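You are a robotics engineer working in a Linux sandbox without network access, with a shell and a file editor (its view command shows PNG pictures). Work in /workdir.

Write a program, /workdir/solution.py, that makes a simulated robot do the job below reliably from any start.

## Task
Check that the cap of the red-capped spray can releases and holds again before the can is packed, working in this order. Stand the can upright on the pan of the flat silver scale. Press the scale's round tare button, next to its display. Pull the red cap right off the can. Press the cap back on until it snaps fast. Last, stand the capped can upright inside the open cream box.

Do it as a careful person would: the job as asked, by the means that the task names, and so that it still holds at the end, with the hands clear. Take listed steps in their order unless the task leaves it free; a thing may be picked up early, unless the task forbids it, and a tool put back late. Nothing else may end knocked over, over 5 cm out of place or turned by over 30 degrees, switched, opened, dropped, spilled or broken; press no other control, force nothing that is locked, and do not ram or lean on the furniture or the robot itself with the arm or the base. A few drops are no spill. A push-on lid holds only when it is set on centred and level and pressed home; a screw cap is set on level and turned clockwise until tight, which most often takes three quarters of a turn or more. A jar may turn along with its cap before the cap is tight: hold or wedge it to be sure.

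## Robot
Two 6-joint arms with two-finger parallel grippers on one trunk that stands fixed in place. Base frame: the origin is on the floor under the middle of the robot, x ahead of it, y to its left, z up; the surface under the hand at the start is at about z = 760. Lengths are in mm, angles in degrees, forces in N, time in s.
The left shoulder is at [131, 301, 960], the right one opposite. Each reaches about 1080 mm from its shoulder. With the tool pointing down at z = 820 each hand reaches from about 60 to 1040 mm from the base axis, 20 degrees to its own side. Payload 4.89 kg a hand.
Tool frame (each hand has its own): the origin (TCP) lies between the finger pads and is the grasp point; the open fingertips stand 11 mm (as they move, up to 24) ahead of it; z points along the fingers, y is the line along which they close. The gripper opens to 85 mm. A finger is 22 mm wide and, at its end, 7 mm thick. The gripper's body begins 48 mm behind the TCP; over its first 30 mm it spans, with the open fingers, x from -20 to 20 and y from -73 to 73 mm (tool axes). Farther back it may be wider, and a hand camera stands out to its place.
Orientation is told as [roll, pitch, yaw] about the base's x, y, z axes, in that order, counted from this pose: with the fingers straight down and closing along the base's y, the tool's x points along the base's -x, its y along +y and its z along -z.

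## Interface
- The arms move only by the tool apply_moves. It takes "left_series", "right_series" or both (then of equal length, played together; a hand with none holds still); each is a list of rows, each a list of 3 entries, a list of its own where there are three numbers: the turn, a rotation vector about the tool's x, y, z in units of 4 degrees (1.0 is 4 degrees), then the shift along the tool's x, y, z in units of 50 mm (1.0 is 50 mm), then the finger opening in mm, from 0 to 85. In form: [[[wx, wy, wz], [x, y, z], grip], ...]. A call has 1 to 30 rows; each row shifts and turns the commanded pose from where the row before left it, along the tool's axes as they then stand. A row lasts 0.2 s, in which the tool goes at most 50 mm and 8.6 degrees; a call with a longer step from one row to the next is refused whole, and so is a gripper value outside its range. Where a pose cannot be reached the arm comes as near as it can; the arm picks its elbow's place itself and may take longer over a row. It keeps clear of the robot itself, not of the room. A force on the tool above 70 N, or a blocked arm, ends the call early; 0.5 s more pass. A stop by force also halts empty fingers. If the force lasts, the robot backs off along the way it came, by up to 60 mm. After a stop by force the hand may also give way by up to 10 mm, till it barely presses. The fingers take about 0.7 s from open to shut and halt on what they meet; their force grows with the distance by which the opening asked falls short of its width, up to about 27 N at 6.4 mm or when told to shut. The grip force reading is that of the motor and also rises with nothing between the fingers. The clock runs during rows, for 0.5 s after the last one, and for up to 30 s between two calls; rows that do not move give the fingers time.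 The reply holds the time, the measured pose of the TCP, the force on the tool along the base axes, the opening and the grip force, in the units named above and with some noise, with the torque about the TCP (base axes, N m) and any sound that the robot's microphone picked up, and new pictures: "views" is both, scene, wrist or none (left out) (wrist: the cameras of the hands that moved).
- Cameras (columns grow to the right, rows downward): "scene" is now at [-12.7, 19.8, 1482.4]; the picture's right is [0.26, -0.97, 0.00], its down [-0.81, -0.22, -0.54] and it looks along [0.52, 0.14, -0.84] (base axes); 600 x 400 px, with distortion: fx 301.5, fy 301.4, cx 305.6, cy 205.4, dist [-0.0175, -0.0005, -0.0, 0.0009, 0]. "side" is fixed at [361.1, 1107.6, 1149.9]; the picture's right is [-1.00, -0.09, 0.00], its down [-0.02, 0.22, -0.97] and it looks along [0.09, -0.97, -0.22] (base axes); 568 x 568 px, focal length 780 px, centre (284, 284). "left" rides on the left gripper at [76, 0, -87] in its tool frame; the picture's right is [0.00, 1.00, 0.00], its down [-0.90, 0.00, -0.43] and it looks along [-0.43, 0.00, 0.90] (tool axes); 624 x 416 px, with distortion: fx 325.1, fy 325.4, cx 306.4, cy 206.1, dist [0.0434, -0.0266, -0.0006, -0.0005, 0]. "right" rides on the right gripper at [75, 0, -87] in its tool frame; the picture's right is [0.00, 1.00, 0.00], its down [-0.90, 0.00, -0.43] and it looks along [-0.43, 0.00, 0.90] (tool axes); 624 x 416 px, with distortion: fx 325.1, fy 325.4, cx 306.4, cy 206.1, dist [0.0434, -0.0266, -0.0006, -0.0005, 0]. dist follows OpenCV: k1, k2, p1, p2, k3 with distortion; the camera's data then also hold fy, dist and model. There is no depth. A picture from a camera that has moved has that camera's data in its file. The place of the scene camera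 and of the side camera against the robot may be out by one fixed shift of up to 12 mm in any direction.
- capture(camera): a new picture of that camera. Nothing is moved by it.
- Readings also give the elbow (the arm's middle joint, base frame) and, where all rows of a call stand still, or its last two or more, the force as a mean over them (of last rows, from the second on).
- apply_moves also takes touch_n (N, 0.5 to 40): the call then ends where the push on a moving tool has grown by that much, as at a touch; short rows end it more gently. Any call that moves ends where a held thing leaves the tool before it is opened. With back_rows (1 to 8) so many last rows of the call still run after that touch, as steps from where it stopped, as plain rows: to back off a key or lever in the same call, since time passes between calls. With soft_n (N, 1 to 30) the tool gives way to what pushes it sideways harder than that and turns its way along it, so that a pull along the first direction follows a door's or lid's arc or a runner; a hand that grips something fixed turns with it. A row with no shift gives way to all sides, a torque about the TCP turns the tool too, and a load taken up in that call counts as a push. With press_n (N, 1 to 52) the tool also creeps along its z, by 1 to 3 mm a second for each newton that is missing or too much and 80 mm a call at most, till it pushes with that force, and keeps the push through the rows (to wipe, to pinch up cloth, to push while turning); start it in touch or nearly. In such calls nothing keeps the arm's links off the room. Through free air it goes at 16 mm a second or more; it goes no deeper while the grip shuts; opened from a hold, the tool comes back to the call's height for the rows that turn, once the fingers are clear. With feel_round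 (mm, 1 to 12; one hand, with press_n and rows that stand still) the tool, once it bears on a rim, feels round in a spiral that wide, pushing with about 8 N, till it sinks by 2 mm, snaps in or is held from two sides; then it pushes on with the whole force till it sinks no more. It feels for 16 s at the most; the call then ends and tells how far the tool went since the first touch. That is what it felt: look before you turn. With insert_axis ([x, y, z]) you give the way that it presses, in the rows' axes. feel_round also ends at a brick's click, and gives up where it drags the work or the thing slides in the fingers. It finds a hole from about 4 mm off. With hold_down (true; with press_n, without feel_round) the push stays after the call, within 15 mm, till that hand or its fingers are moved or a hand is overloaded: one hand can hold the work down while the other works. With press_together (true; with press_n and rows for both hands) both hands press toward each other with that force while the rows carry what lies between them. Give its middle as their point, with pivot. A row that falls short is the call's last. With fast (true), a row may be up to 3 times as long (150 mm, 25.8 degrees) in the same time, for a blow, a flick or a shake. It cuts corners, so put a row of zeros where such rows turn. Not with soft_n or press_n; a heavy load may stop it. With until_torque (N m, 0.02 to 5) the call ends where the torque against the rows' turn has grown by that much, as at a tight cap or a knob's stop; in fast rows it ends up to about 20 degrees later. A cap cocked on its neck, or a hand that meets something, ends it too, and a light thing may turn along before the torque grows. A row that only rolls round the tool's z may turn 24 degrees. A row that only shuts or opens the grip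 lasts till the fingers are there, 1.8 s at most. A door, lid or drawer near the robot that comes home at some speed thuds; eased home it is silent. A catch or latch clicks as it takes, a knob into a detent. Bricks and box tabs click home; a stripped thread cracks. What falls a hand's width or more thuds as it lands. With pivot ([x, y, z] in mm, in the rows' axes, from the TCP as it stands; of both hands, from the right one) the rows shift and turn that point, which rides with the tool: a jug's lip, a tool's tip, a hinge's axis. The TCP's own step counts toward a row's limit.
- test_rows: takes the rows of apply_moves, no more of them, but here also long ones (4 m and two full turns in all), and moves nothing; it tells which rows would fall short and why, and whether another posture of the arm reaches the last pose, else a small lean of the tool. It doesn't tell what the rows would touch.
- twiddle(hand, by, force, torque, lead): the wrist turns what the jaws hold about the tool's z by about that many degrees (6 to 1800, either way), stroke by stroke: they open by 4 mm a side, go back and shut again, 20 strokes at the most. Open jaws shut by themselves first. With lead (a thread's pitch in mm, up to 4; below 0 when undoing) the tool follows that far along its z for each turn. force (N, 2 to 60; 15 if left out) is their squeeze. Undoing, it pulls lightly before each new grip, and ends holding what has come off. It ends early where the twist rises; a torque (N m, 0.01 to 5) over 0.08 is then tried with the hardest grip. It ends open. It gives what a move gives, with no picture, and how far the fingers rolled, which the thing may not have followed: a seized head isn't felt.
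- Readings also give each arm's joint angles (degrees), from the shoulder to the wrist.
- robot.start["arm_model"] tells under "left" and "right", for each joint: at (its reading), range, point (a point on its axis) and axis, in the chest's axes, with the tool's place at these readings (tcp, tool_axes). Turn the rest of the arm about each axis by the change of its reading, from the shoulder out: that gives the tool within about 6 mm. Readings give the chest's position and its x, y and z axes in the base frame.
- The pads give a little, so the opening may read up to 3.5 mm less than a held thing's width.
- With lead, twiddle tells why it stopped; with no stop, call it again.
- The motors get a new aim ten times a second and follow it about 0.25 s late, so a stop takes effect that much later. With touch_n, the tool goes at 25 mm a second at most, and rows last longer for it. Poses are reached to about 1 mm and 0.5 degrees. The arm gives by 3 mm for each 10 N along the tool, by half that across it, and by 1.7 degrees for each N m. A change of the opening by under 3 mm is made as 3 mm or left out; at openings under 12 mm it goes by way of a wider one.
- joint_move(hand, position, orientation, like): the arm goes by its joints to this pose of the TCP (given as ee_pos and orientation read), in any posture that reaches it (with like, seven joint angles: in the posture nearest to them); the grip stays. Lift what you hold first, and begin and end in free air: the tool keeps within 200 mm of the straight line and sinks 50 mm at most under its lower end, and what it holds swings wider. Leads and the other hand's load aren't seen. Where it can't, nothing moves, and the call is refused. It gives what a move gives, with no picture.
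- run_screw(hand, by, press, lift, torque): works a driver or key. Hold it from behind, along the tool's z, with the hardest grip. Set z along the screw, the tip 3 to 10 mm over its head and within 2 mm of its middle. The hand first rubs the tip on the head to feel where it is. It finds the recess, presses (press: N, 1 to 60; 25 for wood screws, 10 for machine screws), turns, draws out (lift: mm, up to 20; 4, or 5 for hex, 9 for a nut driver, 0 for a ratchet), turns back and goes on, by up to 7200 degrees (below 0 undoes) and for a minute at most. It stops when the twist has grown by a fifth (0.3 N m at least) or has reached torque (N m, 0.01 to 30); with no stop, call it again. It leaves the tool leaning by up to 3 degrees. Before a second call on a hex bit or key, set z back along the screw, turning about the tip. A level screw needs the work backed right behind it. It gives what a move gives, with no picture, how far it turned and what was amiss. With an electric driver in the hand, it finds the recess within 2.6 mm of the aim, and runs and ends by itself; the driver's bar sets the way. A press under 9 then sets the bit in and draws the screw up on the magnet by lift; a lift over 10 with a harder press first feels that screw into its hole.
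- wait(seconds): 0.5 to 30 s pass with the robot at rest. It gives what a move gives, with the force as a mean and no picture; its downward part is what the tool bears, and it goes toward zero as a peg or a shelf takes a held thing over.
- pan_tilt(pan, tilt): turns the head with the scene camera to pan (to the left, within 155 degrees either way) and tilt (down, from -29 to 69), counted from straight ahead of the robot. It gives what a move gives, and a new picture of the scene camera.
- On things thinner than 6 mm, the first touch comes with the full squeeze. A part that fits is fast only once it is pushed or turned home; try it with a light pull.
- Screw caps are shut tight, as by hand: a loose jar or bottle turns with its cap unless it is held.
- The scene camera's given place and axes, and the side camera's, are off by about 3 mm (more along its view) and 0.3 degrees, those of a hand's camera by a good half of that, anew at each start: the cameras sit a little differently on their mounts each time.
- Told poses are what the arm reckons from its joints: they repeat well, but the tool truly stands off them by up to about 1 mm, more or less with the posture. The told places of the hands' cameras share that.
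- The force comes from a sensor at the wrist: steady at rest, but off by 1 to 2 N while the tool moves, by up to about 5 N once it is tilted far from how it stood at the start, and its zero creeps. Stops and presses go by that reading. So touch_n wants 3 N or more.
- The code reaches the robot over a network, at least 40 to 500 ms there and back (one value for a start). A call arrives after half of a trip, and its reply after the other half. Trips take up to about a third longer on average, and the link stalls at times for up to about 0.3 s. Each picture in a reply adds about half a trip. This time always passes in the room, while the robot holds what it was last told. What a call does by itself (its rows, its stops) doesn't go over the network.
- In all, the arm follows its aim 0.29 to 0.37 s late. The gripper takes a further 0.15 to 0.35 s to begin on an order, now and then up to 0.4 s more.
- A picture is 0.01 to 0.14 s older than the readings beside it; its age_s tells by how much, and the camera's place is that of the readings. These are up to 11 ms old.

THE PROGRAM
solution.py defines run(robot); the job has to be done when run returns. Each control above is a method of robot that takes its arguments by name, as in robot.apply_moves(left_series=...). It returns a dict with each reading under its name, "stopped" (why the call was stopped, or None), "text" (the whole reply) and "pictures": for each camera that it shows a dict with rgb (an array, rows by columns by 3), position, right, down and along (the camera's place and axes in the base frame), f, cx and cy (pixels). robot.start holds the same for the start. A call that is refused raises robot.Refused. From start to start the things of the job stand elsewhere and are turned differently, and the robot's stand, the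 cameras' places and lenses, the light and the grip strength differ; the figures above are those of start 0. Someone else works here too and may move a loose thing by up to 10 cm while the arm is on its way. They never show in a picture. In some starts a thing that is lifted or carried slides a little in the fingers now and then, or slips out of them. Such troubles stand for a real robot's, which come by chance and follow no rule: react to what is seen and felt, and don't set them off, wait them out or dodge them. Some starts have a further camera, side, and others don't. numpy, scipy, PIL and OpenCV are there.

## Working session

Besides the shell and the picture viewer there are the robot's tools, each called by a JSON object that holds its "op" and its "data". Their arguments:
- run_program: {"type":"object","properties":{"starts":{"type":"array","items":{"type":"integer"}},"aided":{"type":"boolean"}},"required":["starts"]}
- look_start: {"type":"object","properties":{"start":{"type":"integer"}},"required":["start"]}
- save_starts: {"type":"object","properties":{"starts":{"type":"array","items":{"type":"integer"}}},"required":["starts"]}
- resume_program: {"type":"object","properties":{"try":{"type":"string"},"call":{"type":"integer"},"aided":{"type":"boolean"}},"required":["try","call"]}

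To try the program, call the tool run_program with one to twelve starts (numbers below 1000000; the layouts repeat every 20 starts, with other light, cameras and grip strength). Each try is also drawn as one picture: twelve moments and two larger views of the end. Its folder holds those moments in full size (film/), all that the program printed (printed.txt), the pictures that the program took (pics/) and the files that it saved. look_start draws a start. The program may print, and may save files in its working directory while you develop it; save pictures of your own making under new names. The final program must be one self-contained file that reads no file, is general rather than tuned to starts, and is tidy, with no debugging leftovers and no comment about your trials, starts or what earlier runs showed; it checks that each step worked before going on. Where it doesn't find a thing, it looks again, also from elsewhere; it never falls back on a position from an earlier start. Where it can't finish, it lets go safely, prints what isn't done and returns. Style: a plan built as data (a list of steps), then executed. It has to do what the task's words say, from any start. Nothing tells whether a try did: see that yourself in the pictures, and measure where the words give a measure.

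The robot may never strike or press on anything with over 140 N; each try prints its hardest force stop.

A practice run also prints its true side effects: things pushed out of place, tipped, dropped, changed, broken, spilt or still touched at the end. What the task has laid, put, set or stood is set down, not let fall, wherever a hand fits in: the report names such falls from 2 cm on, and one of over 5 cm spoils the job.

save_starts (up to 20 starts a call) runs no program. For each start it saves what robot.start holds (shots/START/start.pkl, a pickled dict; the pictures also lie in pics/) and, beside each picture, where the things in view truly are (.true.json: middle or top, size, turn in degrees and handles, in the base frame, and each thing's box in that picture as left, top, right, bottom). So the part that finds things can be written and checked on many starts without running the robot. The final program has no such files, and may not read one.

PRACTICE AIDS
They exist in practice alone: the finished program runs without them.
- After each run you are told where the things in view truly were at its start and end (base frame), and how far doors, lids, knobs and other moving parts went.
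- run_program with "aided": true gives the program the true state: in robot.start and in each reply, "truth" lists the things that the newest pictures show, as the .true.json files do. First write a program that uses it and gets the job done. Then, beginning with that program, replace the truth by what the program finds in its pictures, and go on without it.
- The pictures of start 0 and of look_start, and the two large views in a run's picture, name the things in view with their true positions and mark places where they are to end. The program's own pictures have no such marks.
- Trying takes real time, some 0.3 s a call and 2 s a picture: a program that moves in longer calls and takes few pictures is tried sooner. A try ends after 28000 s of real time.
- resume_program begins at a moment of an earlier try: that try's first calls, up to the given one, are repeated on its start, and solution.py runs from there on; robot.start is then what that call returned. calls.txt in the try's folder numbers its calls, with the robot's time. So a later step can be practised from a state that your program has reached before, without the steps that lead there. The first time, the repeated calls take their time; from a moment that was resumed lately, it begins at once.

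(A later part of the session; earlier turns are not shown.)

```bash
cd /workdir && cat src/25_panel.py src/30_can.py src/40_hand.py
```

```text
def shows_zero(view, scale, button):
    """Whether the display holds the short '0 g' rather than a weight; None if it can't be read."""
    middle = scale.local(button) - BUTTON_AT + DISPLAY_AT
    if not view.sees(scale.point(middle + np.array([(0, -28), (0, 28)]))).all():
        return None
    cut = patch(view, view.rgb[..., 1].astype(np.float32), scale, middle, (8, 27))
    cut = cv2.GaussianBlur(cut, (0, 0), 0.8)
    ink = np.percentile(cv2.morphologyEx(cut, cv2.MORPH_BLACKHAT, np.ones((11, 11))), 90, axis=0)
    offset = np.abs(np.linspace(-27, 27, len(ink)))
    centre = np.percentile(ink[offset < 15], 70)
    if centre < 10:
        return None
    ends = ink[(offset > 19) & (offset < 25)].reshape(2, -1).mean(axis=1)
    return bool(ends.max() < 0.3 * centre)


class Can(namedtuple("Can", "cap axis")):
    """A pose of the can or of its cap alone: the cap's middle and the way from foot to top."""

    def along(self, height):
        """The point on the axis at this height over the can's foot."""
        return self.cap + (height - CAP_MIDDLE) * self.axis

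    @property
    def foot(self):
        return self.along(0.0)

    @property
    def tilt(self):
        return float(np.degrees(np.arccos(np.clip(self.axis[2], -1, 1))))

    def gap(self, points, whole=True):
        """How far points lie outside the can, or outside its cap alone."""
        height = (points - self.foot) @ self.axis
        radius = np.linalg.norm(points - self.foot - height[:, None] * self.axis, axis=1)
        return np.max([radius - CAN_RADIUS, height - CAN_HEIGHT,
                       (0.0 if whole else CAP_RIM) - height], axis=0)


CAP_RIM, CAP_MIDDLE, CAP_TOP = CAN_HEIGHT - CAP_HEIGHT, CAN_HEIGHT - CAP_HEIGHT / 2, CAN_HEIGHT - 2.5
CAP_RADII = (32.2, 31.5)
# Bands round the can's body: heights over the foot, what is seen there, and its weight.
BODY_BANDS = ((3.0, 12.0, "red", 0.3), (12.0, 54.0, "painted", 0.1), (54.0, 126.0, "white", 0.2))


class Colours:
    """What a picture tells about where the can's red and white bands are."""

    def __init__(self, view, last_row=np.inf):
        self.view, self.last_pixel = view, np.minimum(view.size - 1, (np.inf, last_row))
        rgb = cv2.GaussianBlur(view.rgb.astype(np.float32), (0, 0), 0.7)
        r, g, b = np.moveaxis(rgb, 2, 0)
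        excess = r - np.maximum(g, b) - np.maximum(g - b, 0)
        block = np.ones((5, 5), np.uint8)
        sure = (excess > 18) & (excess > 0.14 * (r + 30))
        share = excess / np.maximum(cv2.dilate(excess, block), 18)
        self.red = np.clip(2.5 * share - 0.7, 0, 1) * cv2.dilate(sure.astype(np.uint8), block)
        strong = ((excess > 25) & (excess > 0.3 * (r + 30))).astype(np.uint8)
        strong = cv2.morphologyEx(strong, cv2.MORPH_OPEN, np.ones((3, 3)))
        self.hulls = [cv2.convexHull(outline) for outline in
                      cv2.findContours(strong, cv2.RETR_EXTERNAL, cv2.CHAIN_APPROX_SIMPLE)[0]]
        # Glare and fingers hide parts of the cap: what a red patch encloses counts as undecided.
        doubt = np.zeros_like(self.red)
        for hull in self.hulls:
            cv2.fillConvexPoly(doubt, hull, 0.55)
        self.red = np.maximum(self.red, cv2.erode(doubt, block))
        grey = cv2.medianBlur(view.rgb[..., 1].copy(), 5).astype(np.float32)
        ground = np.percentile(grey, 35)
        light = np.clip((grey - 1.15 * ground) / (0.6 * ground + 10), 0, 1)
        weights = {"red": self.red, "painted": np.maximum(light, self.red), "white": light - self.red}
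        self.sums = {name: np.cumsum(np.pad(w, 1), axis=1, dtype=np.float32)
                     for name, w in weights.items()}

    def blobs(self, least=25):
        """The middles of the red patches, the largest first."""
        moments = sorted(map(cv2.moments, self.hulls), key=lambda m: -m["m00"])
        return [np.array([m["m10"], m["m01"]]) / m["m00"] for m in moments if m["m00"] >= least]

    def enclosed(self, name, loops):
        """The summed weight and the area in the picture inside each closed loop of points."""
        pixels = np.clip(self.view.project(loops), 0, self.last_pixel)
        after = np.roll(pixels, -1, axis=1)
        middle, rise = (pixels + after) / 2, (after - pixels)[..., 1]
        sums = cv2.remap(self.sums[name], (middle[..., 0] + 0.5).astype(np.float32),
                         (middle[..., 1] + 1).astype(np.float32), cv2.INTER_LINEAR,
                         borderMode=cv2.BORDER_REPLICATE)
        area = (middle[..., 0] * rise).sum(axis=1)
        return (sums * rise).sum(axis=1) * np.sign(area), np.abs(area)

    def agreement(self, caps, axes, whole, fine=32):
        """For each pose: the red pixels and all pixels within the cap, and the body's match (0 to 1)."""
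        sight = self.view.origin - caps
        height = (sight * axes).sum(axis=1)
        side = sight - height[:, None] * axes + 1e-6
        distance = np.linalg.norm(side, axis=1)
        front = side / distance[:, None]
        beside = np.cross(axes, front)

        def surface(angles, heights, radii):
            ring = (np.cos(angles)[..., None] * front[:, None]
                    + np.sin(angles)[..., None] * beside[:, None])
            return (caps[:, None] + radii[:, None] * ring
                    + (heights - CAP_MIDDLE)[:, None] * axes[:, None])

        rim = np.linspace(-1, 1, fine, endpoint=False)
        edge = np.linspace(0, 1, fine // 2, endpoint=False)
        sweep = np.r_[rim, np.ones_like(edge), -rim, -np.ones_like(edge)]
        rise = np.r_[np.zeros_like(rim), edge, np.ones_like(rim), 1 - edge]

        def band(name, heights, radii):
            level = np.polyval(np.polyfit(heights, radii, 1), height + CAP_MIDDLE)
            limit = np.arccos(np.clip(level / distance, -1, 1))[:, None]
            return self.enclosed(name, surface(limit * sweep, np.interp(rise, (0, 1), heights),
                                               np.interp(rise, (0, 1), radii)))

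        def end(level, radius):
            ones = np.ones(2 * fine)
            circle = np.linspace(0, 2 * np.pi, 2 * fine, endpoint=False) + np.zeros((len(caps), 1))
            return np.array(self.enclosed("red", surface(circle, level * ones, radius * ones)))

        cap = np.array(band("red", (CAP_RIM, CAP_TOP), CAP_RADII))
        cap += (height + CAP_MIDDLE > CAP_TOP) * end(CAP_TOP, CAP_RADII[1])
        body = np.zeros(len(caps))
        if whole:
            for low, high, name, weight in BODY_BANDS:
                total, area = band(name, (low, high), (CAN_RADIUS, CAN_RADIUS))
                body += weight / 0.6 * total / (area + cap[1] * (high - low) / 2500 + 1e-6)
        else:
            cap += (height + CAP_MIDDLE < CAP_RIM) * end(CAP_RIM, CAP_RADII[0])
        return cap[0], cap[1], body

    def cap_area(self, point):
        """About how many pixels the cap covers at this place."""
        offset = point - self.view.origin
        distance = np.linalg.norm(offset)
        slant = max(offset @ self.view.axes[2] / distance, 0.4)
        return 4200.0 * (self.view.focal[0] / distance) ** 2 / slant ** 3

    def quality(self, can, whole=True):
        """How fully and exactly the cap's outline holds a red patch, and the body's match."""
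        caps = np.array([can.cap, can.cap + 0.15 * (self.view.origin - can.cap)])
        red, area, body = self.agreement(caps, np.array([can.axis, can.axis]), whole)
        spill = (red[1] - red[0]) / max(area[1] - area[0], 1.0)
        return float(red[0] / max(area[0], 1.0) - spill), float(body[0])


def sphere(count):
    k = np.arange(count) + 0.5
    z = 1 - 2 * k / count
    angle = k * np.pi * (3 - np.sqrt(5))
    return np.stack([np.sqrt(1 - z * z) * np.cos(angle), np.sqrt(1 - z * z) * np.sin(angle), z], 1)


def match(looks, caps, axes, whole, anchor, fine=32):
    """The mean agreement of poses with several pictures; the anchor sets the cap's size in each."""
    total = 0.0
    for look in looks:
        red, area, body = look.agreement(caps, axes, whole, fine)
        total += (2 * red - area) / look.cap_area(anchor) + 0.5 * body
    return total / len(looks)


def refine_can(looks, can, whole=True, shifts=np.eye(3), tilts=None, spread=8.0):
    """Improve a pose by a shrinking random search over the given ways to shift and to tilt."""
    rng = np.random.default_rng(0)
    tilts = np.linalg.svd(can.axis[None])[2][1:] if tilts is None else np.reshape(tilts, (-1, 3))
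    count = len(shifts) + len(tilts)
    mean, root = np.zeros(count), np.eye(count) * spread

    def poses(p):
        axes = can.axis + 0.012 * p[:, len(shifts):] @ tilts
        return can.cap + p[:, :len(shifts)] @ shifts, axes / np.linalg.norm(axes, axis=1, keepdims=True)

    for _ in range(6 + 2 * count):
        tries = mean + rng.standard_normal((30 * count, count)) @ root
        best = tries[np.argsort(-match(looks, *poses(tries), whole, can.cap))[:5 * count]]
        root = np.linalg.qr(np.r_[(best - mean) / np.sqrt(len(best)) * 0.9, root * 0.35], mode="r")
        mean = best.mean(axis=0)
    caps, axes = poses(mean[None])
    return Can(caps[0], axes[0])


def shift_can(looks, can, whole=True):
    """Improve the place of a resting can without lifting or tilting it."""
    return refine_can(looks, can, whole, shifts=np.eye(3)[:2], tilts=(), spread=4.0)


def depth_below_cap(axes, whole=True):
    """How far the lowest point of the can, or of its cap alone, lies under the cap's middle."""
    ends = np.array([0.0 if whole else CAP_RIM, CAN_HEIGHT]) - CAP_MIDDLE
    return (CAN_RADIUS * np.sqrt(np.maximum(1 - axes[..., 2] ** 2, 0))
            - (axes[..., 2:] * ends).min(axis=-1))


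def work_area_margin(points):
    """How far points lie inside the free part of the worktop."""
    x, y = points[..., 0], points[..., 1]
    return np.minimum(np.minimum(x - 100, 800 - x), 680 - np.abs(y))


def find_can(looks, whole=True, near=None, reach=np.inf):
    """The best pose of a resting can or lone cap, from the first picture's red patches."""
    view = looks[0].view
    axes = np.r_[[UP], [heading(a) for a in range(0, 360, 8)], sphere(400)]
    axes = axes[axes[:, 2] > (-0.3 if whole else -0.01)]
    heights = depth_below_cap(axes, whole)
    usual = 0.05 * ((axes[:, 2] == 1) | (axes[:, 2] == 0))
    guesses = []
    for pixel in looks[0].blobs()[:4]:
        low = view.at_height(pixel, TABLE_Z)
        rising = view.at_height(pixel, TABLE_Z + 1) - low
        middle = low + 90 * rising
        if work_area_margin(middle) < -120 or (near is not None and flat_distance(middle, near) > reach):
            continue
        for support in (TABLE_Z, PAN_Z) if whole else (TABLE_Z, PAN_Z, PAN_Z + CAP_RIM - 8):
            caps = low + (support - TABLE_Z + heights)[:, None] * rising
            scores = match(looks, caps, axes, whole, middle, 12) + usual
            for group in (axes[:, 2] == 1, axes[:, 2] == 0, usual == 0):
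                k = np.where(group, scores, -np.inf).argmax()
                guesses.append((scores[k], Can(caps[k], axes[k])))
    if not guesses:
        return None
    guesses.sort(key=lambda guess: -guess[0])
    fits = [refine_can(looks, guess, whole) for _, guess in guesses[:5]]
    scores = match(looks, np.array([f.cap for f in fits]), np.array([f.axis for f in fits]),
                   whole, fits[0].cap)
    scores += [0.03 * (f.tilt < 6 or abs(f.tilt - 90) < 8) for f in fits]
    return fits[scores.argmax()]


# ---------------------------------------------------------------- moving

OPEN, SHUT, SHUT_TIP = 85.0, 0.0, 23.5
ROW_TIME, MOST_ROWS = 0.2, 30
WRIST_RANGE, LOOK_LEANS = 172.0, (0.0, -22.0, 22.0)
TRAVEL_Z, LOOK_Z, RETREAT = TABLE_Z + 270, TABLE_Z + 320, 75.0
TOOL_LENGTH, WRIST_LINK, FOREARM_OFFSET, WRIST_RADIUS, ARM_LENGTH = 242.0, 100.0, 127.0, 68.0, 790.0
FINGERS_DOWN = np.diag([-1.0, 1.0, -1.0])
CAMERA_AT, CAMERA_SIGHT = np.array([76.0, 0.0, -87.0]), np.array([-0.43, 0.0, 0.9])
# The open gripper as blocks in the tool's frame: fingertips, knuckles, palm, camera and shaft.
GRIPPER = np.array([[(-11, 43, -20), (11, 50, 18)], [(-11, -50, -20), (11, -43, 18)],
                    [(-15, 43, -48), (15, 64, -20)], [(-15, -64, -48), (15, -43, -20)],
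                    [(-20, -73, -78), (20, 73, -48)], [(55, -22, -112), (95, 22, -75)],
                    [(-40, -45, -280), (40, 45, -78)]], float)
GRIPPER_POINTS = np.array([point for block in GRIPPER for point in product(
    *(np.linspace(low, high, int((high - low) / 25) + 2) for low, high in block.T))])


class Trouble(Exception):
    """Something has not gone as planned."""


def tool_axes(yaw, lean):
    """Fingers down and tipped by lean toward the heading yaw; the camera looks that way too."""
    return turn("z", yaw) @ turn("y", -lean) @ FINGERS_DOWN


def slope(axis, yaw):
    """How far an axis is tipped from the vertical toward the heading yaw."""
    return float(np.degrees(np.arctan2(axis @ heading(yaw), axis[2])))


def tips_at(point, yaw, lean):
    """Where a hand has to be for the tips of its shut fingers to be at a point."""
    return point - SHUT_TIP * tool_axes(yaw, lean)[:, 2]


def in_free_air(place):
    return at(place, max(place[2], TRAVEL_Z))


def drawn_back(place, yaw, lean):
    """Where level fingers are clear of the can that they held; others leave it straight up."""
    return place + RETREAT * (lean < -75) * heading(yaw)


def yaw_and_lean(axes):
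    yaw = bearing(axes[:, 1]) - 90
    return yaw, -slope(-axes[:, 2], yaw)


class Link:
    """The robot, its latest readings and what it has heard lately."""

    def __init__(self, robot):
        self.robot = robot
        self.reading = dict(robot.start)
        self.sounds = ""

    def call(self, control, **arguments):
        try:
            reply = getattr(self.robot, control)(**arguments)
        except self.robot.Refused as refusal:
            raise Trouble(f"{control} was refused: {refusal}") from None
        self.reading.update(reply)
        self.sounds += " ".join(line for line in reply["text"].splitlines() if line.startswith("heard"))
        return reply

    def wait(self, seconds):
        self.call("wait", seconds=seconds)

    def listen(self):
        self.sounds = ""

    def heard(self, sound):
        return sound in self.sounds


class Hand:
    """One arm. Its fingers always close along a level line, so a pose is a place, a yaw and a lean."""

    def __init__(self, link, name):
        self.link, self.name = link, name
        self.side = 1 if name == "left" else -1
        joints = np.array(link.reading["arm_model"][name]["point"]) + link.reading["chest position"]
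        self.base = joints[0]
        self.wrist_offset = flat_distance(joints[0], joints[1])
        self.opening = OPEN
        self.load = self.bias = self.idle_force = None
        self.stay()

    def read(self, key):
        return np.array(self.link.reading[f"{self.name}_{key}"], float)

    @property
    def place(self):
        return self.read("ee_pos")

    @property
    def axes(self):
        return turn("xyz", self.read("orientation")) @ FINGERS_DOWN

    @property
    def force(self):
        return self.read("ft_force")

    @property
    def holding(self):
        """Whether the fingers are shut on something about as wide as the can."""
        return self.opening == SHUT and 45 < self.read("finger_gap") < 2 * CAN_RADIUS + 5

    @property
    def held(self):
        """The pose of what the hand holds."""
        return Can(self.place + self.axes @ self.load.cap, self.axes @ self.load.axis)

    @property
    def weight(self):
        """How much harder the hand is pulled down than before it took hold."""
        return float(self.idle_force[2] - self.force[2])

    def in_fingers(self, can):
        """A pose in the tool's frame, centred between the fingers."""
        cap, axis = (np.array([can.cap - self.place, can.axis]) @ self.axes) * (1, 0, 1)
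        return Can(cap, unit(axis))

    def take(self, can):
        """Shut the fingers on the can or on its cap, and note how it looks there."""
        self.idle_force = self.force
        self.set_fingers(SHUT)
        if not self.holding:
            self.set_fingers(OPEN)
            raise Trouble(f"the {self.name} hand closed on nothing")
        self.load, self.bias = self.in_fingers(can), np.zeros(3)
        self.bias = self.seen_shift(self.picture(), UP, heading(self.yaw))

    def seen_shift(self, view, *ways):
        """How far along these ways the held cap is seen off its expected place, in the tool's frame."""
        look = Colours(view, last_row=view.project(self.place)[1])
        expected = Can(self.held.cap + self.axes @ self.bias, self.held.axis)
        seen = refine_can([look], expected, whole=False, shifts=np.array(ways), tilts=(), spread=12.0)
        clear = view.sees(expected.cap) and look.quality(seen, whole=False)[0] > 0.5
        return (seen.cap - expected.cap) @ self.axes * clear

    def check_load(self):
        """Look whether the load has slid in the fingers; give the picture."""
        view = self.picture()
        if not self.holding:
            raise Trouble(f"the {self.name} hand lost what it held")
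        slid = self.seen_shift(view, UP)
        if np.linalg.norm(slid) > 3:
            self.load = Can(self.load.cap + slid, self.load.axis)
        return view

    def stay(self):
        """Take the measured pose as the one that is wanted and was last ordered."""
        self.aim, self.ordered = self.place, (self.place, self.axes)
        self.yaw, self.lean = yaw_and_lean(self.axes)

    def reach(self, place):
        return flat_distance(place, self.base)

    def outward(self, place):
        return bearing(place - self.base)

    def arm_heading(self, place):
        """The way the arm points while its wrist is over a place."""
        offset = np.arcsin(self.wrist_offset / max(self.reach(place), self.wrist_offset))
        return self.outward(place) + self.side * np.degrees(offset)

    def wrist(self, place, axes):
        """The wrist's two joints at a pose of the tool, and how far they are from lining up (0 to 1)."""
        outer = place - TOOL_LENGTH * axes[:, 2]
        link = np.cross(axes[:, 2], heading(self.arm_heading(outer) + 90))
        bend = max(np.linalg.norm(link), 1e-6)
        return outer, outer - WRIST_LINK * link / bend, bend

    def hull(self, place, axes):
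        """Points on the gripper, on the wrist and on the forearm's end at a pose of the tool."""
        outer, inner, _ = self.wrist(place, axes)
        forearm = inner + FOREARM_OFFSET * heading(self.arm_heading(outer) + 90 * self.side)
        joints = np.linspace(inner, forearm, 3)[:, None] + WRIST_RADIUS * sphere(30)
        return np.concatenate([place + GRIPPER_POINTS @ axes.T, *joints])

    def strain(self, place, yaw, lean=0.0):
        """How far a pose lies outside those that the arm takes with ease."""
        outer, inner, bend = self.wrist(place, tool_axes(yaw, lean))
        stretch = np.sqrt(max(np.sum((inner - self.base) ** 2) - self.wrist_offset ** 2, 0.0))
        return max(stretch - ARM_LENGTH, 300 - self.reach(outer), 260 - np.hypot(*outer[:2]),
                   200 * (0.45 - bend), 0.0)

    def reachable_yaw(self, yaw, place):
        """The nearest yaw within the wrist's range, counted on from the way the arm points."""
        middle = self.arm_heading(place)
        return middle + np.clip(wrap(yaw - middle), -WRIST_RANGE, WRIST_RANGE)

    def gap(self, points):
        """How far points lie outside the gripper."""
        local = ((points - self.place) @ self.axes)[:, None]
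        return np.maximum(GRIPPER[:, 0] - local, local - GRIPPER[:, 1]).max(axis=2).min(axis=1)

    def move(self, place=None, yaw=None, lean=None, opening=None, speed=220.0, spin=36.0,
             touch=None, bearing_on=False):
        """Go straight to a pose at this speed (mm/s) and spin (degrees/s).

        With touch, stop where the force has grown by that much, and tell whether it did.
        A hand that bears on something moves on from its last order, not from where it is.
        """
        if not bearing_on:
            self.ordered = self.place, self.axes
        self.aim = self.aim if place is None else np.array(place, float)
        self.yaw = self.reachable_yaw(self.yaw if yaw is None else yaw, self.aim)
        self.lean = self.lean if lean is None else lean
        loaded = self.holding and opening is None
        self.opening = self.opening if opening is None else opening
        rows = self.rows(self.ordered, (self.aim, self.yaw, self.lean), speed, spin, loaded and not touch)
        rows += [self.still_row()] * (2 if bearing_on else 0)
        self.ordered = self.aim, tool_axes(self.yaw, self.lean)
        options, stop = {"touch_n": touch} if touch else {}, None
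        try:
            while rows and not stop:
                options[f"{self.name}_series"], rows = rows[:MOST_ROWS], rows[MOST_ROWS:]
                stop = self.link.call("apply_moves", **options)["stopped"]
            if loaded and not (self.holding and "left the tool" not in (stop or "")):
                raise Trouble(f"the {self.name} hand lost what it held")
            if stop and not touch:
                raise Trouble(f"the {self.name} arm was stopped")
            if not stop and not bearing_on and np.linalg.norm(self.place - self.aim) > 10:
                raise Trouble(f"the {self.name} hand fell short of its aim")
        except Trouble:
            self.stay()
            raise
        if stop:
            self.stay()
        return bool(stop)

    def rows(self, start, end, speed, spin, eased=False):
        """The rows that lead from a place with its tool axes to a pose."""
        yaw, lean = yaw_and_lean(start[1])
        nearest = self.reachable_yaw(yaw, start[0])
        first = np.r_[start[0], nearest + wrap(yaw - nearest), lean]
        way = np.hstack(end) - first
        seconds = max(np.linalg.norm(way[:3]) / speed, np.linalg.norm(way[3:]) / spin, ROW_TIME)
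        shares = np.linspace(0, 1, int(np.ceil(seconds / ROW_TIME * (1.5 if eased else 1))) + 1)[1:]
        if eased:
            shares -= np.sin(2 * np.pi * shares) / (4 * np.pi)
        stages = [start] + [(pose[:3], tool_axes(*pose[3:])) for pose in first + shares[:, None] * way]
        return [[(Rotation.from_matrix(axes.T @ next_axes).as_rotvec(degrees=True) / 4).tolist(),
                 ((next_place - place) @ axes / 50).tolist(), self.opening]
                for (place, axes), (next_place, next_axes) in zip(stages, stages[1:])]

    def still_row(self):
        return [[0.0] * 3, [0.0] * 3, self.opening]

    def can_reach(self, poses):
        """Whether the arm could go straight to these poses, one after the other."""
        start, rows = (self.place, self.axes), []
        for place, yaw, lean in poses:
            yaw = self.reachable_yaw(yaw, place)
            rows += self.rows(start, (place, yaw, lean), 750.0, 120.0)
            start = place, tool_axes(yaw, lean)
        reply = self.link.call("test_rows", **{f"{self.name}_series": rows[:MOST_ROWS]})
        return "fall short" not in reply["text"]

    def can_travel(self, places, yaw, lean):
        """Whether the arm could go by way of the free air to these places."""
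        return self.can_reach((place, yaw, lean) for place in (in_free_air(places[0]), *places))

    def shift(self, by, **options):
        return self.move(self.aim + by, **options)

    def rest(self, rows=1, **options):
        options[f"{self.name}_series"] = [self.still_row()] * rows
        return self.link.call("apply_moves", **options)

    def set_fingers(self, opening):
        self.opening = opening
        self.rest()

    def picture(self):
        """A picture from the hand at rest; the readings that come with it are steady too."""
        return View(self.rest(2, views="wrist")["pictures"][self.name])

    def withdraw(self):
        """Take the empty hand out of the things and up into free air."""
        if self.aim[2] < TRAVEL_Z - 5:
            if self.lean < -75:
                with suppress(Trouble):
                    self.move(drawn_back(self.aim, self.yaw, self.lean), speed=120.0)
            self.move(in_free_air(self.aim), speed=160.0)

    def travel(self, place, yaw, lean=0.0, opening=OPEN):
        """Bring the empty hand to a pose by way of the free air."""
        self.withdraw()
        self.move(in_free_air(place), yaw, lean, opening)
        if place[2] < TRAVEL_Z:
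            self.move(place, speed=160.0)

    def look_from(self, target, yaw, z=LOOK_Z, beside=0.0, lean=0.0):
        """Where the hand has to be to have a target in the middle of its picture."""
        camera, sight = np.array([CAMERA_AT, CAMERA_SIGHT]) @ tool_axes(yaw, lean).T
        place = target + sight * (z + camera[2] - target[2]) / sight[2] - camera
        return place + beside * heading(yaw + 90)

    def look_at(self, target, z=LOOK_Z, besides=(0.0,), hidden=lambda camera: 0.0):
        """Pictures of a target, from easy poses where little hides it; none if it is out of reach."""
        def stations(yaw, lean):
            return [self.look_from(target, yaw, z, beside, lean) for beside in besides]

        def effort(option):
            yaw, lean = option
            return abs(yaw - outward) / 10 + abs(lean) + sum(
                self.strain(place, yaw, lean) + hidden(place + tool_axes(yaw, lean) @ CAMERA_AT)
                for place in stations(yaw, lean))

        outward, views = self.outward(target), []
        for yaw, lean in sorted(product(outward + np.arange(-150, 151, 15), LOOK_LEANS), key=effort)[:20]:
            if self.can_travel(stations(yaw, lean), yaw, lean):
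                for place in stations(yaw, lean):
                    self.travel(place, yaw, lean)
                    views.append(self.picture())
                break
        return views

    def park(self):
        """Put the hand out of the other's way, unless it holds something."""
        place = at(self.base + (370, self.side * 130, 0), TABLE_Z + 390)
        if not self.holding and np.linalg.norm(self.aim - place) > 5:
            self.travel(place, 0.0)
```

```bash
cd /workdir && sed -n 1,380p src/50_job.py
```

```text
# ---------------------------------------------------------------- the job

HEAD_POSES = ((0, 55), (25, 50), (-25, 50), (0, 68))
CAP_GRIP, BODY_GRIP, LEAST_HOLD = CAN_HEIGHT - 26, 82.0, 10.0
SIDE_YAW, SIDE_LEAN = 75.0, -85.0
CARRY_SPEED, CLEARANCE, APPROACH = 120.0, 50.0, 75.0
CAP_LIFT, MOST_PUSH, CAN_WEIGHT = 80.0, 52.0, 3.0

Grip = namedtuple("Grip", "effort hand place yaw lean end_lean")


class Bench:
    """The two hands and what they know of the things on the worktop.

    While the cap is off, `can` is the pose of the cap alone and `bare` that of the can under it.
    """

    def __init__(self, robot):
        self.link = Link(robot)
        self.left, self.right = Hand(self.link, "left"), Hand(self.link, "right")
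        self.scale = self.box = self.can = self.bare = None
        self.overviews = cycle(self.ways_to_look())
        self.balked, self.leeway = [], 10.0

    @property
    def whole(self):
        return self.bare is None

    def other(self, hand):
        return self.right if hand is self.left else self.left

    def hands_for(self, hand, place):
        """The empty hands, this one first if the place suits it; each time the idle one makes way."""
        suits = hand.reach(place) < 900 and self.other(hand).reach(place) > 260
        for worker in (hand, self.other(hand))[::1 if suits else -1]:
            if not worker.holding:
                self.other(worker).park()
                yield worker

    # ------------------------------------------------------------ finding things

    def look_at(self, hand, target, *how, **options):
        """Pictures of a target from this hand, or else from the other one."""
        for worker in self.hands_for(hand, target):
            if views := worker.look_at(target, *how, **options):
                return views
        raise Trouble("no hand can look there")

    def ways_to_look(self):
        """Ways to take a picture of the worktop."""
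        def scene():
            return View(self.link.call("capture", camera="scene")["pictures"]["scene"])

        def into_box():
            if not self.box:
                return scene()
            floor = at(self.box.middle, BOX_FLOOR_Z)
            return self.look_at(self.right, floor, RIM_Z + 200, hidden=partial(self.hidden, floor))[0]

        def head(pan, tilt):
            self.right.park()
            self.left.park()
            return View(self.link.call("pan_tilt", pan=pan, tilt=tilt)["pictures"]["scene"])

        def wrist(hand, target):
            return self.look_at(hand, target, TABLE_Z + 420)[0]

        ways = [scene] + [partial(head, *pose) for pose in HEAD_POSES]
        ways.insert(2, into_box)
        return ways + [partial(wrist, hand, np.array([x, y * hand.side, TABLE_Z]))
                       for hand in (self.left, self.right)
                       for x, y in ((480, 400), (620, 100), (300, 100))]

    def survey(self):
        """Look round until the scale, the box and the can all have a rough place."""
        for _ in range(14):
            if self.scale and self.box and self.can:
                return
            view = next(self.overviews)()
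            self.scale = self.scale or find_scale(view, WORK_MIDDLE, WORK_REACH)
            self.box = self.box or find_box(view, WORK_MIDDLE, WORK_REACH)
            self.can = self.can or self.make_out([Colours(view)], 0.4)
        missing = [name for name in ("scale", "box", "can") if not getattr(self, name)]
        if missing:
            raise Trouble("not found: " + ", ".join(missing))

    def look_at_scale(self):
        self.right.park()
        hand, scale = self.left, self.scale
        for beside in (0, 80, -80):
            hand.travel(hand.look_from(scale.middle, scale.yaw, TRAVEL_Z, beside), scale.yaw)
            self.scale = find_scale(hand.picture(), scale.middle, MOVED_REACH)
            if self.scale:
                return
        raise Trouble("the scale is not where it was seen")

    def look_at_box(self):
        view = self.look_at(self.right, self.box.middle, RIM_Z + 260)[0]
        self.box = find_box(view, self.box.middle, MOVED_REACH)
        if not self.box:
            raise Trouble("the box is not where it was seen")

    def hidden(self, target, camera):
        """How far the box's rim reaches into a camera's sight of a thing at the target."""
        crossing = target + (camera - target) * (RIM_Z - target[2]) / (camera[2] - target[2])
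        return 2 * max(70 - self.box.gap(crossing) * (-1 if self.in_box(target) else 1), 0.0)

    def make_out(self, looks, least, **where):
        """The pose of the can, or of its lone cap, if all pictures show it clearly enough."""
        can = find_can(looks, self.whole, **where)
        return can if can and all(look.quality(can, self.whole)[0] > least for look in looks) else None

    def at_rest(self, looks, can):
        """Sharpen a pose that is nearly upright or nearly flat by setting it on its support."""
        support = self.support(self.middle_of(can))
        sunk = can.cap[2] - depth_below_cap(can.axis, self.whole) < support - 4
        if can.tilt < 9 or can.tilt > 171:
            axis = UP
        elif abs(can.tilt - 90) < (4 if self.whole and not sunk else 12):
            axis = heading(bearing(can.axis))
        else:
            return can if self.whole or can.tilt < 90 else Can(can.cap, -can.axis)
        z = can.cap[2] if self.on_can(can) else support + depth_below_cap(axis, self.whole)
        return shift_can(looks, Can(at(can.cap, z), axis), self.whole)

    def locate_can(self, hand):
        """Find the exact pose of the can, or of its lone cap, in two pictures from a hand."""
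        self.let_go(self.left)
        for _ in range(4):
            self.survey()
            target, self.can = self.middle_of(self.can), None
            target[2] = min(target[2], PAN_Z + (110 if self.whole else CAP_MIDDLE))
            views = self.look_at(hand, target, LOOK_Z, (60, -60), partial(self.hidden, target))
            looks = [Colours(view) for view in reversed(views)]
            if can := self.make_out(looks, 0.6, near=target, reach=350):
                self.can = self.at_rest(looks, can)
                if flat_distance(self.middle_of(can), target) < 70:
                    return self.can
            for look in looks:
                self.can = self.can or self.make_out([look], 0.6, near=target, reach=350)
        raise Trouble("the can could not be made out")

    def confirm_can(self, hand):
        """Check that the can has not moved, if its cap is in sight from where the hand is now.

        One picture is vague along its sight and along the can, and no two cameras quite agree.
        """
        look = Colours(hand.picture())
        if not look.view.sees(self.can.cap):
            return
        can = shift_can([look], self.can, self.whole)
        moved = can.cap - self.can.cap
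        for vague in (can.axis, unit(can.cap - look.view.origin)):
            moved -= (moved @ vague) * vague / 2
        if look.quality(can, self.whole)[0] < 0.4 or np.linalg.norm(moved) > self.leeway:
            self.leeway = min(self.leeway + 1.5, 16.0)
            raise Trouble("the can is not where it was seen")

    def middle_of(self, can):
        return can.along(BODY_GRIP if self.whole else CAP_MIDDLE)

    def on_can(self, cap):
        """Whether a lone cap is up at the top of the can."""
        return bool(cap and not self.whole and cap.cap[2] > PAN_Z + BODY_GRIP)

    def on_pan(self):
        return bool(self.can and self.can.tilt < 1
                    and flat_distance(self.can.foot, self.scale.point(PAN_AT)) < 35)

    def in_box(self, point):
        return self.box.gap(point) < -BOX_LIP

    def support(self, point):
        """The height of what a thing at this place stands on."""
        if self.scale.gap(point) < 0:
            return PAN_Z
        return BOX_FLOOR_Z if self.in_box(point) else TABLE_Z

    # ------------------------------------------------------------ finding room

    def clearance(self, hand, place, yaw, lean, way_out=UP):
        """How far a hand that comes down to a pose stays from the ground, and from what stands on it."""
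        points = hand.hull(place, tool_axes(yaw, lean))
        ground = points[:, 2] - np.where(self.scale.gap(points) < 4, PAN_Z, TABLE_Z)
        points = np.concatenate([points + rise * way_out for rise in range(0, 160, 30)])
        depth = np.clip((RIM_Z - points[:, 2]) / (RIM_Z - TABLE_Z), 0, 1)
        wall = self.box.gap(points) + BOX_TAPER * depth
        latch = np.maximum((np.abs(self.box.local(points)) - LATCH_REACH).max(axis=1),
                           LATCH_Z - points[:, 2])
        wall = -wall - BOX_LIP if self.in_box(place) else np.minimum(wall - 5, latch)
        gaps = [np.maximum(wall, points[:, 2] - RIM_Z),
                np.maximum(work_area_margin(points), points[:, 2] - TRAVEL_Z)]
        if not self.whole:
            gaps.append(self.bare.gap(points))
        if self.other(hand).holding:
            gaps.append(3 * self.other(hand).gap(points))
        return ground.min(), np.min(gaps)

    def end_leans(self, yaw, lean):
        """The leans at which a hand could put down what it takes with this one, each with its cost.

        Best it then stands; else it lies in a better place. A cap on its head takes two turns.
        """
        can = self.can
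        swing = 90.0 if can.tilt > 135 else slope(can.axis, yaw)
        standing, lying = lean + swing, lean + swing - 90 * np.sign(swing)
        if (-25 if can.tilt < 25 else SIDE_LEAN - 3 if self.whole else -70) <= standing <= 35:
            yield standing, abs(standing) / 20
        elif 25 < can.tilt < 135 and abs(lying) <= 25:
            yield lying, 70.0

    def grips(self, hand):
        """The ways in which a hand has room to take the can, or its lone cap."""
        can = self.can
        tipped = np.hypot(*can.axis[:2]) * (3 < can.tilt < 177)
        outward = hand.outward(can.cap)
        yaws = bearing(can.axis) + np.array([0, 180]) if tipped else outward + np.arange(-165, 166, 15)
        if not self.whole:
            heights = CAP_GRIP, CAP_MIDDLE, CAP_MIDDLE + 3
        else:
            heights = (BODY_GRIP, 60, 100, 120, CAP_GRIP) if tipped else (CAP_GRIP,)
        for yaw, lean, height in product(yaws, range(-70, 36, 5), heights):
            for end_lean, cost in self.end_leans(yaw, lean):
                place = can.along(height)
                ground, room = self.clearance(hand, place, yaw, lean)
                room -= 10 * sum(abs(wrap(yaw - balked.yaw, 180)) < 20 for balked in self.balked
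                                 if flat_distance(balked.place, place) < 15)
                own = can.gap(place + GRIPPER_POINTS @ tool_axes(yaw, lean).T, self.whole).min()
                strain = max(hand.strain(point, yaw, lean) for point in (place, in_free_air(place)))
                if not self.whole and can.tilt < 3:
                    strain += hand.strain(in_free_air(self.bare.cap), hand.outward(self.bare.cap), lean)
                if min(ground, own - 3, room + 4) > 0 and strain < 28:
                    cost += abs(height - heights[0]) * (0.1 + tipped / 3)
                    cost += abs(wrap(yaw - outward)) / 20 + abs(lean) / 8
                    yield Grip(cost + strain + max(35 - room, 0) + max(6 - ground, 0),
                               hand, place, yaw, lean, end_lean)

    def free_spot(self, hand, lean, hang):
        """A place in the open for both hands to reach, and a yaw to put the load down there.

        The hand takes this lean just above the place, turned away from its own forearm.
        """
        def poses(place, yaw):
            over, back = at(place, PAN_Z + CLEARANCE + hang), drawn_back(place, yaw, lean)
            return ([(point, yaw, hand.lean) for point in (at(place, RIM_Z + CLEARANCE + hang), over)]
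                    + [(point, yaw, lean) for point in (over, place, back, in_free_air(back))])

        def merit(option):
            place, way = option[0], poses(*option)
            room = min(self.box.gap(place) - hang, self.scale.gap(place) - 30, 70,
                       *(self.clearance(hand, *pose)[1] for pose in way[3:5]))
            return (room - 2 * max(hand.strain(*pose) for pose in way)
                    - self.other(hand).strain(place, 0.0) - flat_distance(place, hand.aim) / 30)

        cap, axis = np.array(hand.load) @ tool_axes(0.0, lean).T
        z = TABLE_Z + depth_below_cap(axis, self.whole) - cap[2]
        places = [at(spot, z) for spot in product(range(280, 690, 40), range(-280, int(self.scale.y), 40))]
        options = [(place, hand.outward(place) + hand.side * swing) for place in places
                   if min(self.box.gap(place), self.scale.gap(place)) > 45 for swing in (35, 55, 75)]
        for option in sorted(options, key=merit, reverse=True)[:20]:
            if hand.can_reach(poses(*option)):
                return option
        raise Trouble("there is no room to stand the can up")

    def detour(self, start, end):
        """The waypoints, if any, by which a can that hangs low keeps off the box."""
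        def room(a, b):
            return self.box.gap(np.linspace(a[:2], b[:2], 25)).min()

        least = min(CAN_RADIUS + 35, room(start, start) - 1, room(end, end) - 1)
        if room(start, end) >= least:
            return []
        corners = [at((x, y), end[2]) for x in range(220, 740, 25) for y in range(-500, 500, 25)]
        corners = [c for c in corners if min(room(start, c), room(c, end)) >= least]
        if not corners:
            raise Trouble("there is no way round the box")
        return [min(corners, key=lambda c: flat_distance(start, c) + flat_distance(c, end))]

    # ------------------------------------------------------------ taking and putting

    def choose_grip(self, *hands):
        """The easiest grip that one of these hands can get to, rather the first one's; or None."""
        grips = sorted((grip for hand in hands for grip in self.grips(hand)),
                       key=lambda grip: grip.effort + 20 * hands.index(grip.hand))
        for grip in grips[:40]:
            self.other(grip.hand).park()
            if grip.hand.can_travel([grip.place], grip.yaw, grip.lean):
                return grip
        return None

    def grasp(self, *hands):
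        """Close the best suited hand on the can, or on its lone cap; give the grip."""
        grip = self.choose_grip(*hands)
        if not grip:
            raise Trouble("no hand can get at the can")
        hand = grip.hand
        hand.travel(grip.place + APPROACH * UP, grip.yaw, grip.lean)
        self.confirm_can(hand)
        if hand.move(grip.place, touch=6):
            self.balked.append(grip)
            raise Trouble(f"the {hand.name} hand met something on its way down")
        self.confirm_can(hand)
        hand.take(self.can)
        return grip

    def lift(self, hand):
        """Lift what a hand has just taken, and check that it comes along."""
        hand.shift((PAN_Z + CLEARANCE - self.support(hand.aim)) * UP, speed=60.0)
        self.check_grip(hand)

    def check_grip(self, hand):
        """Look at the held can; put it down again if it hangs by the very tips of the fingers."""
        hand.check_load()
        self.can = hand.held
        if (hand.place - self.can.foot) @ self.can.axis > CAN_HEIGHT - LEAST_HOLD:
            self.let_go(hand)
            raise Trouble("the can has slid in the fingers")

    def carry(self, hand, place, yaw=None, lean=None, **options):
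        """Move a loaded hand, and keep track of where its load was last."""
        try:
            return hand.move(place, yaw, lean, **{"speed": CARRY_SPEED, **options})
        finally:
            self.can = hand.held

    def hold_at(self, hand, point, yaw=None, height=0.0, **options):
        """Move the load, upright, until the point at this height over the can's foot is there."""
        yaw = hand.reachable_yaw(hand.yaw if yaw is None else yaw, point)
        lean = slope(FINGERS_DOWN @ hand.load.axis, 0.0)
        place = point - tool_axes(yaw, lean) @ hand.load.along(height)
        return self.carry(hand, place, yaw, lean, **options)

    def hold_over(self, hand, flat, spot, z, askew):
        """Hold the can over a spot of the scale or the box; follow that if it has been moved."""
        for _ in range(4):
            self.hold_at(hand, at(flat.point(spot), z), flat.yaw + askew)
            moved = find_moved(hand.check_load(), flat)
            if not moved:
                break
            flat = moved
        return flat

    def set_down(self, hand, foot):
        """Lower the held can until it bears on what is at this point, and let go."""
        touched = (self.hold_at(hand, foot + 12 * UP, touch=5)
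                   or self.hold_at(hand, foot - 30 * UP, touch=4, speed=8.0))
        if touched:
            hand.check_load()
        if not touched or hand.held.foot[2] > foot[2] + 12:
            self.hold_at(hand, at(foot, hand.held.foot[2] + CLEARANCE))
            raise Trouble("the can did not come to rest where it should")
        hand.set_fingers(OPEN)
        hand.withdraw()

    def let_go(self, hand):
        """Lower what a hand holds until something bears it, then open and withdraw."""
        if hand.holding:
            self.other(hand).park()
            hand.move(at(hand.aim, TABLE_Z + 10), touch=4, speed=15.0)
            hand.set_fingers(OPEN)
        hand.withdraw()

    def make_ready(self, hand):
        """See to it that the can, or its lone cap, stands upright where this hand can take it."""
        for _ in range(6):
            last = self.can
            can = self.locate_can(hand)
            if not (self.whole or self.on_can(can)):
                self.can = can = self.top_of_cap(can, last)
            under_left_arm = not (self.whole or self.on_can(can)) and can.cap[1] > self.scale.y
            if can.tilt < 1 and not under_left_arm and self.choose_grip(hand):
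                return
            if self.choose_grip(self.left, self.right):
                self.stand_up()
            else:
                self.nudge()
        raise Trouble("the can could not be stood up")
```

```bash
cd /workdir && sed -n 381,720p src/50_job.py
```

```text
    def fetch(self, hand):
        """Lift the can by its cap. A cap that comes without the can's weight is pressed on again."""
        self.make_ready(hand)
        self.grasp(hand)
        seat = hand.held.cap
        self.lift(hand)
        if hand.weight < CAN_WEIGHT / 2:
            self.recap(hand, seat)
            raise Trouble("the cap was loose")

    # ------------------------------------------------------------ putting the cap on

    def settle_cap(self, hand, seat):
        """Lower the held cap onto the can, giving way to the dome until it sits in the middle."""
        self.hold_at(hand, seat + CAP_LIFT * UP, hand.outward(seat), CAP_MIDDLE)
        hand.rest(2)
        hand.idle_force = hand.force
        self.hold_at(hand, seat + 45 * UP, height=CAP_MIDDLE, speed=60.0)
        hand.check_load()
        if not self.hold_at(hand, seat + 14 * UP, height=CAP_MIDDLE, touch=3):
            self.hold_at(hand, seat - 12 * UP, height=CAP_MIDDLE, speed=6.0, touch=3)
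        for _ in range(14):
            push = hand.force - hand.idle_force
            centred = np.linalg.norm(push[:2]) < 0.25 * push[2] + 0.5
            if push[2] > 3 and centred and hand.held.cap[2] < seat[2] + 8:
                break
            hand.shift(at(0.4 * push, -1.5 * (push[2] < 5)), bearing_on=True)

    def push_home(self, hand):
        """Push ever harder until the cap snaps or the fingers slide; tell whether it snapped."""
        start = hand.place
        for _ in range(16):
            if self.link.heard("snap") or -hand.weight > MOST_PUSH - 5 or hand.place[2] < start[2] - 4.5:
                break
            hand.shift(-3 * UP, bearing_on=True)
        hand.move(hand.place, bearing_on=True)
        return self.link.heard("snap")

    def push_with_fingertips(self, hand, seat):
        """Press on the cap's top, for a cap that needs more than the grip can give."""
        top = tips_at(seat + CAP_HEIGHT / 2 * UP, hand.yaw, hand.lean)
        hand.set_fingers(OPEN)
        hand.move(top + 20 * UP, speed=80.0)
        hand.set_fingers(SHUT)
        hand.move(top - 12 * UP, speed=8.0, touch=4)
        snapped = hand.place[2] < top[2] + 9 and self.push_home(hand)
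        hand.withdraw()
        return snapped

    def recap(self, hand, seat):
        """Press the held cap on at its seat and let go; tell whether it snapped and stayed."""
        self.link.listen()
        self.settle_cap(hand, seat)
        snapped = self.push_home(hand) or self.push_with_fingertips(hand, seat)
        hand.set_fingers(OPEN)
        hand.withdraw()
        return snapped and not self.link.heard("pop")

    # ------------------------------------------------------------ when something has fallen

    def top_of_cap(self, cap, last):
        """Tell a fallen cap's top from its mouth: by a fingertip, or by how it was laid down."""
        if cap.tilt > 1:
            return Can(cap.cap, cap.axis * (-1 if last and last.axis @ cap.axis < 0 else 1))
        hand, top = next(self.hands_for(self.right, cap.cap)), cap.along(CAN_HEIGHT + SHUT_TIP)
        hand.travel(top + 20 * UP, hand.outward(top), opening=SHUT)
        closed = hand.move(top - 14 * UP, touch=3, speed=10.0)
        hand.withdraw()
        return Can(cap.cap, UP if closed else -UP)

    def stand_up(self):
        """Pick up a fallen can or cap, turn it toward upright and put it down in the open."""
        grip = self.grasp(self.left, self.right)
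        hand = grip.hand
        hang = max(np.linalg.norm(hand.load.foot), np.linalg.norm(hand.load.cap)) if self.whole else 40.0
        self.lift(hand)
        try:
            place, yaw = self.free_spot(hand, grip.end_lean, hang)
            low, high = PAN_Z + CLEARANCE + hang, RIM_Z + CLEARANCE + hang
            in_the_open = self.whole and self.box.gap(np.linspace(hand.aim, place, 25)).min() > hang + 40
            level = low if in_the_open else high
            self.carry(hand, at(hand.aim, level))
            self.carry(hand, at(place, level), yaw)
            if not self.carry(hand, at(place, low), touch=6):
                self.carry(hand, hand.aim, yaw, grip.end_lean)
        finally:
            self.let_go(hand)

    def nudge(self):
        """Roll a fallen can or cap toward the open with the fingertips, to make room for a grip."""
        can, middle = self.can, self.middle_of(self.can)
        if self.box.gap(middle) > 120:
            way = at(WORK_MIDDLE, 0) - middle
        else:
            way = (self.box.middle - middle) * (1 if self.in_box(middle) else -3)
        tops = [can.cap + CAP_HEIGHT / 2 * can.axis * np.sign(can.axis[2])]
        if 70 < can.tilt < 110:
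            across = heading(bearing(can.axis) + 90)
            way = across * (way @ across)
            tops = [can.along(height) + CAN_RADIUS * UP
                    for height in ((BODY_GRIP, 50, 115, 20, CAP_MIDDLE) if self.whole else (CAP_MIDDLE,))]
        yaw, stroke = bearing(-way), min(2 * np.hypot(*way[:2]), 60.0) * heading(bearing(way))

        def start(top, lean):
            return tips_at(top + (15 + lean / 5) * heading(yaw), yaw, lean), -tool_axes(yaw, lean)[:, 2]

        def merit(option):
            hand, top, lean = option
            place, way_out = start(top, lean)
            return min(min(self.clearance(hand, point, yaw, lean, way_out)[1], 15)
                       - hand.strain(point, yaw, lean) for point in (place, place + stroke)) - lean / 20

        options = product((self.left, self.right), tops, range(0, 61, 10))
        for hand, top, lean in sorted(options, key=merit, reverse=True)[:40]:
            place, way_out = start(top, lean)
            before, after = place + 170 * way_out, place + stroke + 170 * way_out
            self.other(hand).park()
            if hand.can_travel([before, place, place + stroke, after, in_free_air(after)], yaw, lean):
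                break
        else:
            raise Trouble("no hand can get at the can")
        hand.travel(before, yaw, lean, SHUT)
        if (not hand.move(place + 14 * way_out, touch=4)
                and hand.move(place + 14 * (way_out - 2 * UP), touch=4, speed=8.0)):
            if not hand.shift(stroke / 4 - 3 * UP, speed=15.0, touch=25):
                hand.shift(stroke * 3 / 4, touch=25)
        hand.move(hand.aim + 30 * UP, touch=6)
        hand.move(hand.aim + 140 * way_out, speed=80.0)

    def regroup(self):
        """After trouble: take the empty hands up, let things come to rest and find what is lost."""
        for hand in (self.right, self.left):
            if not hand.holding:
                hand.withdraw()
        self.link.wait(2.0)
        self.survey()


class Job(Bench):
    """The steps of the work. Each checks its result and can be begun again after trouble."""

    def __init__(self, robot):
        super().__init__(robot)
        self.seat = None

    def stand_on_pan(self):
        hand = self.left
        if not hand.holding:
            self.look_at_scale()
            self.fetch(hand)
        over = self.scale.point(PAN_AT) + CLEARANCE * UP
        if self.can.foot[2] < over[2] - 6:
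            self.hold_at(hand, at(self.can.foot, over[2]))
        for point in self.detour(self.can.foot, over):
            self.hold_at(hand, point, self.scale.yaw)
        self.scale = self.hold_over(hand, self.scale, PAN_AT, over[2], 0.0)
        self.set_down(hand, self.scale.point(PAN_AT))
        self.look_at_scale()
        self.locate_can(hand)
        if not self.on_pan():
            raise Trouble("the can does not stand on the pan")

    def hover_over_button(self, hand):
        """Bring the shut fingers over the button; give its place, as seen from there or from higher up."""
        for _ in range(2):
            due = at(self.scale.point(BUTTON_AT), BUTTON_Z)
            hand.travel(due + 70 * UP, self.scale.yaw, opening=SHUT)
            button = find_button(hand.picture(), self.scale, 14.0)
            if button is not None:
                return button
            self.look_at_scale()
            if flat_distance(self.scale.point(BUTTON_AT), due) < 4:
                hand.travel(due + 70 * UP, self.scale.yaw, opening=SHUT)
                return due
        raise Trouble("the tare button is not where it is due")

    def press_tare(self):
        hand = self.left
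        if not self.on_pan():
            self.stand_on_pan()
        button, above = self.hover_over_button(hand), hand.aim
        clicks = 0
        for force in (6, 12, 24, 40):
            self.link.listen()
            hand.move(button + (SHUT_TIP + 7) * UP, speed=80.0)
            hand.move(button + (SHUT_TIP - 6 - force / 3) * UP, speed=4.0, touch=force)
            hand.move(above, self.scale.yaw, 0.0, speed=80.0)
            clicks += self.link.heard("click")
            self.link.wait(3.0)
            zero = shows_zero(hand.picture(), self.scale, button)
            if zero or clicks > (zero is False):
                return
        raise Trouble("the scale did not take the tare")

    def hold_body(self):
        """Take the can on the pan round its body, from the side, with the left hand."""
        hand = self.left
        can = self.bare or self.can
        place = can.along(BODY_GRIP)
        self.right.park()
        hand.travel(place - 130 * tool_axes(SIDE_YAW, SIDE_LEAN)[:, 2], SIDE_YAW, SIDE_LEAN)
        if self.whole:
            self.confirm_can(hand)
        if hand.move(place, touch=6):
            raise Trouble("the left hand met something beside the can")
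        hand.take(can)
        if self.whole:
            self.can = hand.held

    def take_cap(self):
        """Have the left hand hold the can's body and the right one the cap, wherever that is."""
        if self.whole:
            self.locate_can(self.left)
            if not self.on_pan():
                self.stand_on_pan()
        else:
            self.make_ready(self.right)
        self.hold_body()
        self.grasp(self.right)
        self.ease_sideways()
        if self.whole:
            self.bare, self.seat = self.left.held, self.right.held.cap

    def ease_sideways(self):
        """Let the right hand give way until it no longer pushes the held can aside."""
        hand = self.right
        for _ in range(3):
            strain = (hand.force - hand.idle_force) * (1, 1, 0)
            if np.linalg.norm(strain) > 2.5:
                hand.shift(0.2 * strain, bearing_on=True)

    def pull_cap(self):
        hand = self.right
        if not (hand.holding and self.left.holding):
            self.take_cap()
        start, lean = hand.place, hand.lean
        self.link.listen()
        for step in range(12):
            hand.shift(3.5 * UP, lean=lean + 1.5 * (-1) ** step * (step > 1), bearing_on=True)
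            if self.link.heard("pop") or hand.place[2] > start[2] + 12:
                break
        if hand.weight > 5:
            hand.move(hand.place, bearing_on=True)
            hand.set_fingers(OPEN)
            raise Trouble("the cap slid in the fingers and stayed on")
        over = self.seat + CAP_LIFT * UP
        self.carry(hand, at(hand.aim, over[2]), speed=60.0)
        if Colours(self.left.picture()).quality(Can(self.seat, UP), whole=False)[0] > 0.4:
            raise Trouble("the cap is still on the can")

    def press_cap(self):
        if not (self.right.holding and self.left.holding):
            self.pull_cap()
        if not self.recap(self.right, self.seat):
            raise Trouble("the cap has not snapped fast")
        self.can, self.bare = self.left.held, None
        self.left.set_fingers(OPEN)
        self.left.withdraw()

    def pack(self):
        hand = self.right
        if not hand.holding:
            self.look_at_box()
            self.fetch(hand)
        if not (self.in_box(self.can.foot) and self.can.foot[2] < RIM_Z):
            self.lift_into_box(hand)
        self.hold_at(hand, at(self.box.middle, BOX_FLOOR_Z + CLEARANCE))
        self.set_down(hand, at(self.box.middle, BOX_FLOOR_Z))
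        can = self.locate_can(hand)
        self.look_at_box()
        if can.tilt > 1 or self.box.gap(can.foot) > -CAN_RADIUS:
            raise Trouble("the can does not stand in the box")
        hand.park()

    def lift_into_box(self, hand):
        """Carry the can low to the box, over its rim and a little way down into its middle."""
        over = RIM_Z + CLEARANCE
        if self.can.foot[2] < RIM_Z:
            way = np.linspace(self.can.foot, self.box.middle, 60)
            beside = way[max(np.argmax(self.box.gap(way) < CAN_RADIUS + 100) - 1, 0)]
            self.hold_at(hand, at(beside, PAN_Z + CLEARANCE))
            self.check_grip(hand)
        self.hold_at(hand, at(self.can.foot, over))
        askew = hand.yaw - self.box.yaw
        self.box = self.hold_over(hand, self.box, (0, 0), over, askew + wrap(90 - askew, 180))
        if self.hold_at(hand, at(self.box.middle, RIM_Z - 15), touch=5):
            self.hold_at(hand, at(self.can.foot, over))
            raise Trouble("the can met something at the box's rim")


Step = namedtuple("Step", "words action tries")
PLAN = [
    Step("find the scale, the box and the can", Job.survey, 2),
    Step("stand the can on the scale's pan", Job.stand_on_pan, 12),
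    Step("press the tare button", Job.press_tare, 6),
    Step("pull the cap off", Job.pull_cap, 10),
    Step("press the cap back on", Job.press_cap, 10),
    Step("stand the can in the box", Job.pack, 12),
]


def carry_out(job, step):
    """Try a step until it has worked; tell whether it did."""
    for attempt in range(step.tries):
        try:
            if attempt:
                job.regroup()
            step.action(job)
            return True
        except Trouble as trouble:
            print(f"{step.words}: {trouble}")
    return False


def run(robot):
    job = Job(robot)
    for number, step in enumerate(PLAN):
        if not carry_out(job, step):
            for hand in (job.right, job.left):
                with suppress(Trouble):
                    job.let_go(hand)
            print("Not done:", "; ".join(left.words for left in PLAN[number:]))
            return
    print("Done: the capped can stands in the box.")
```

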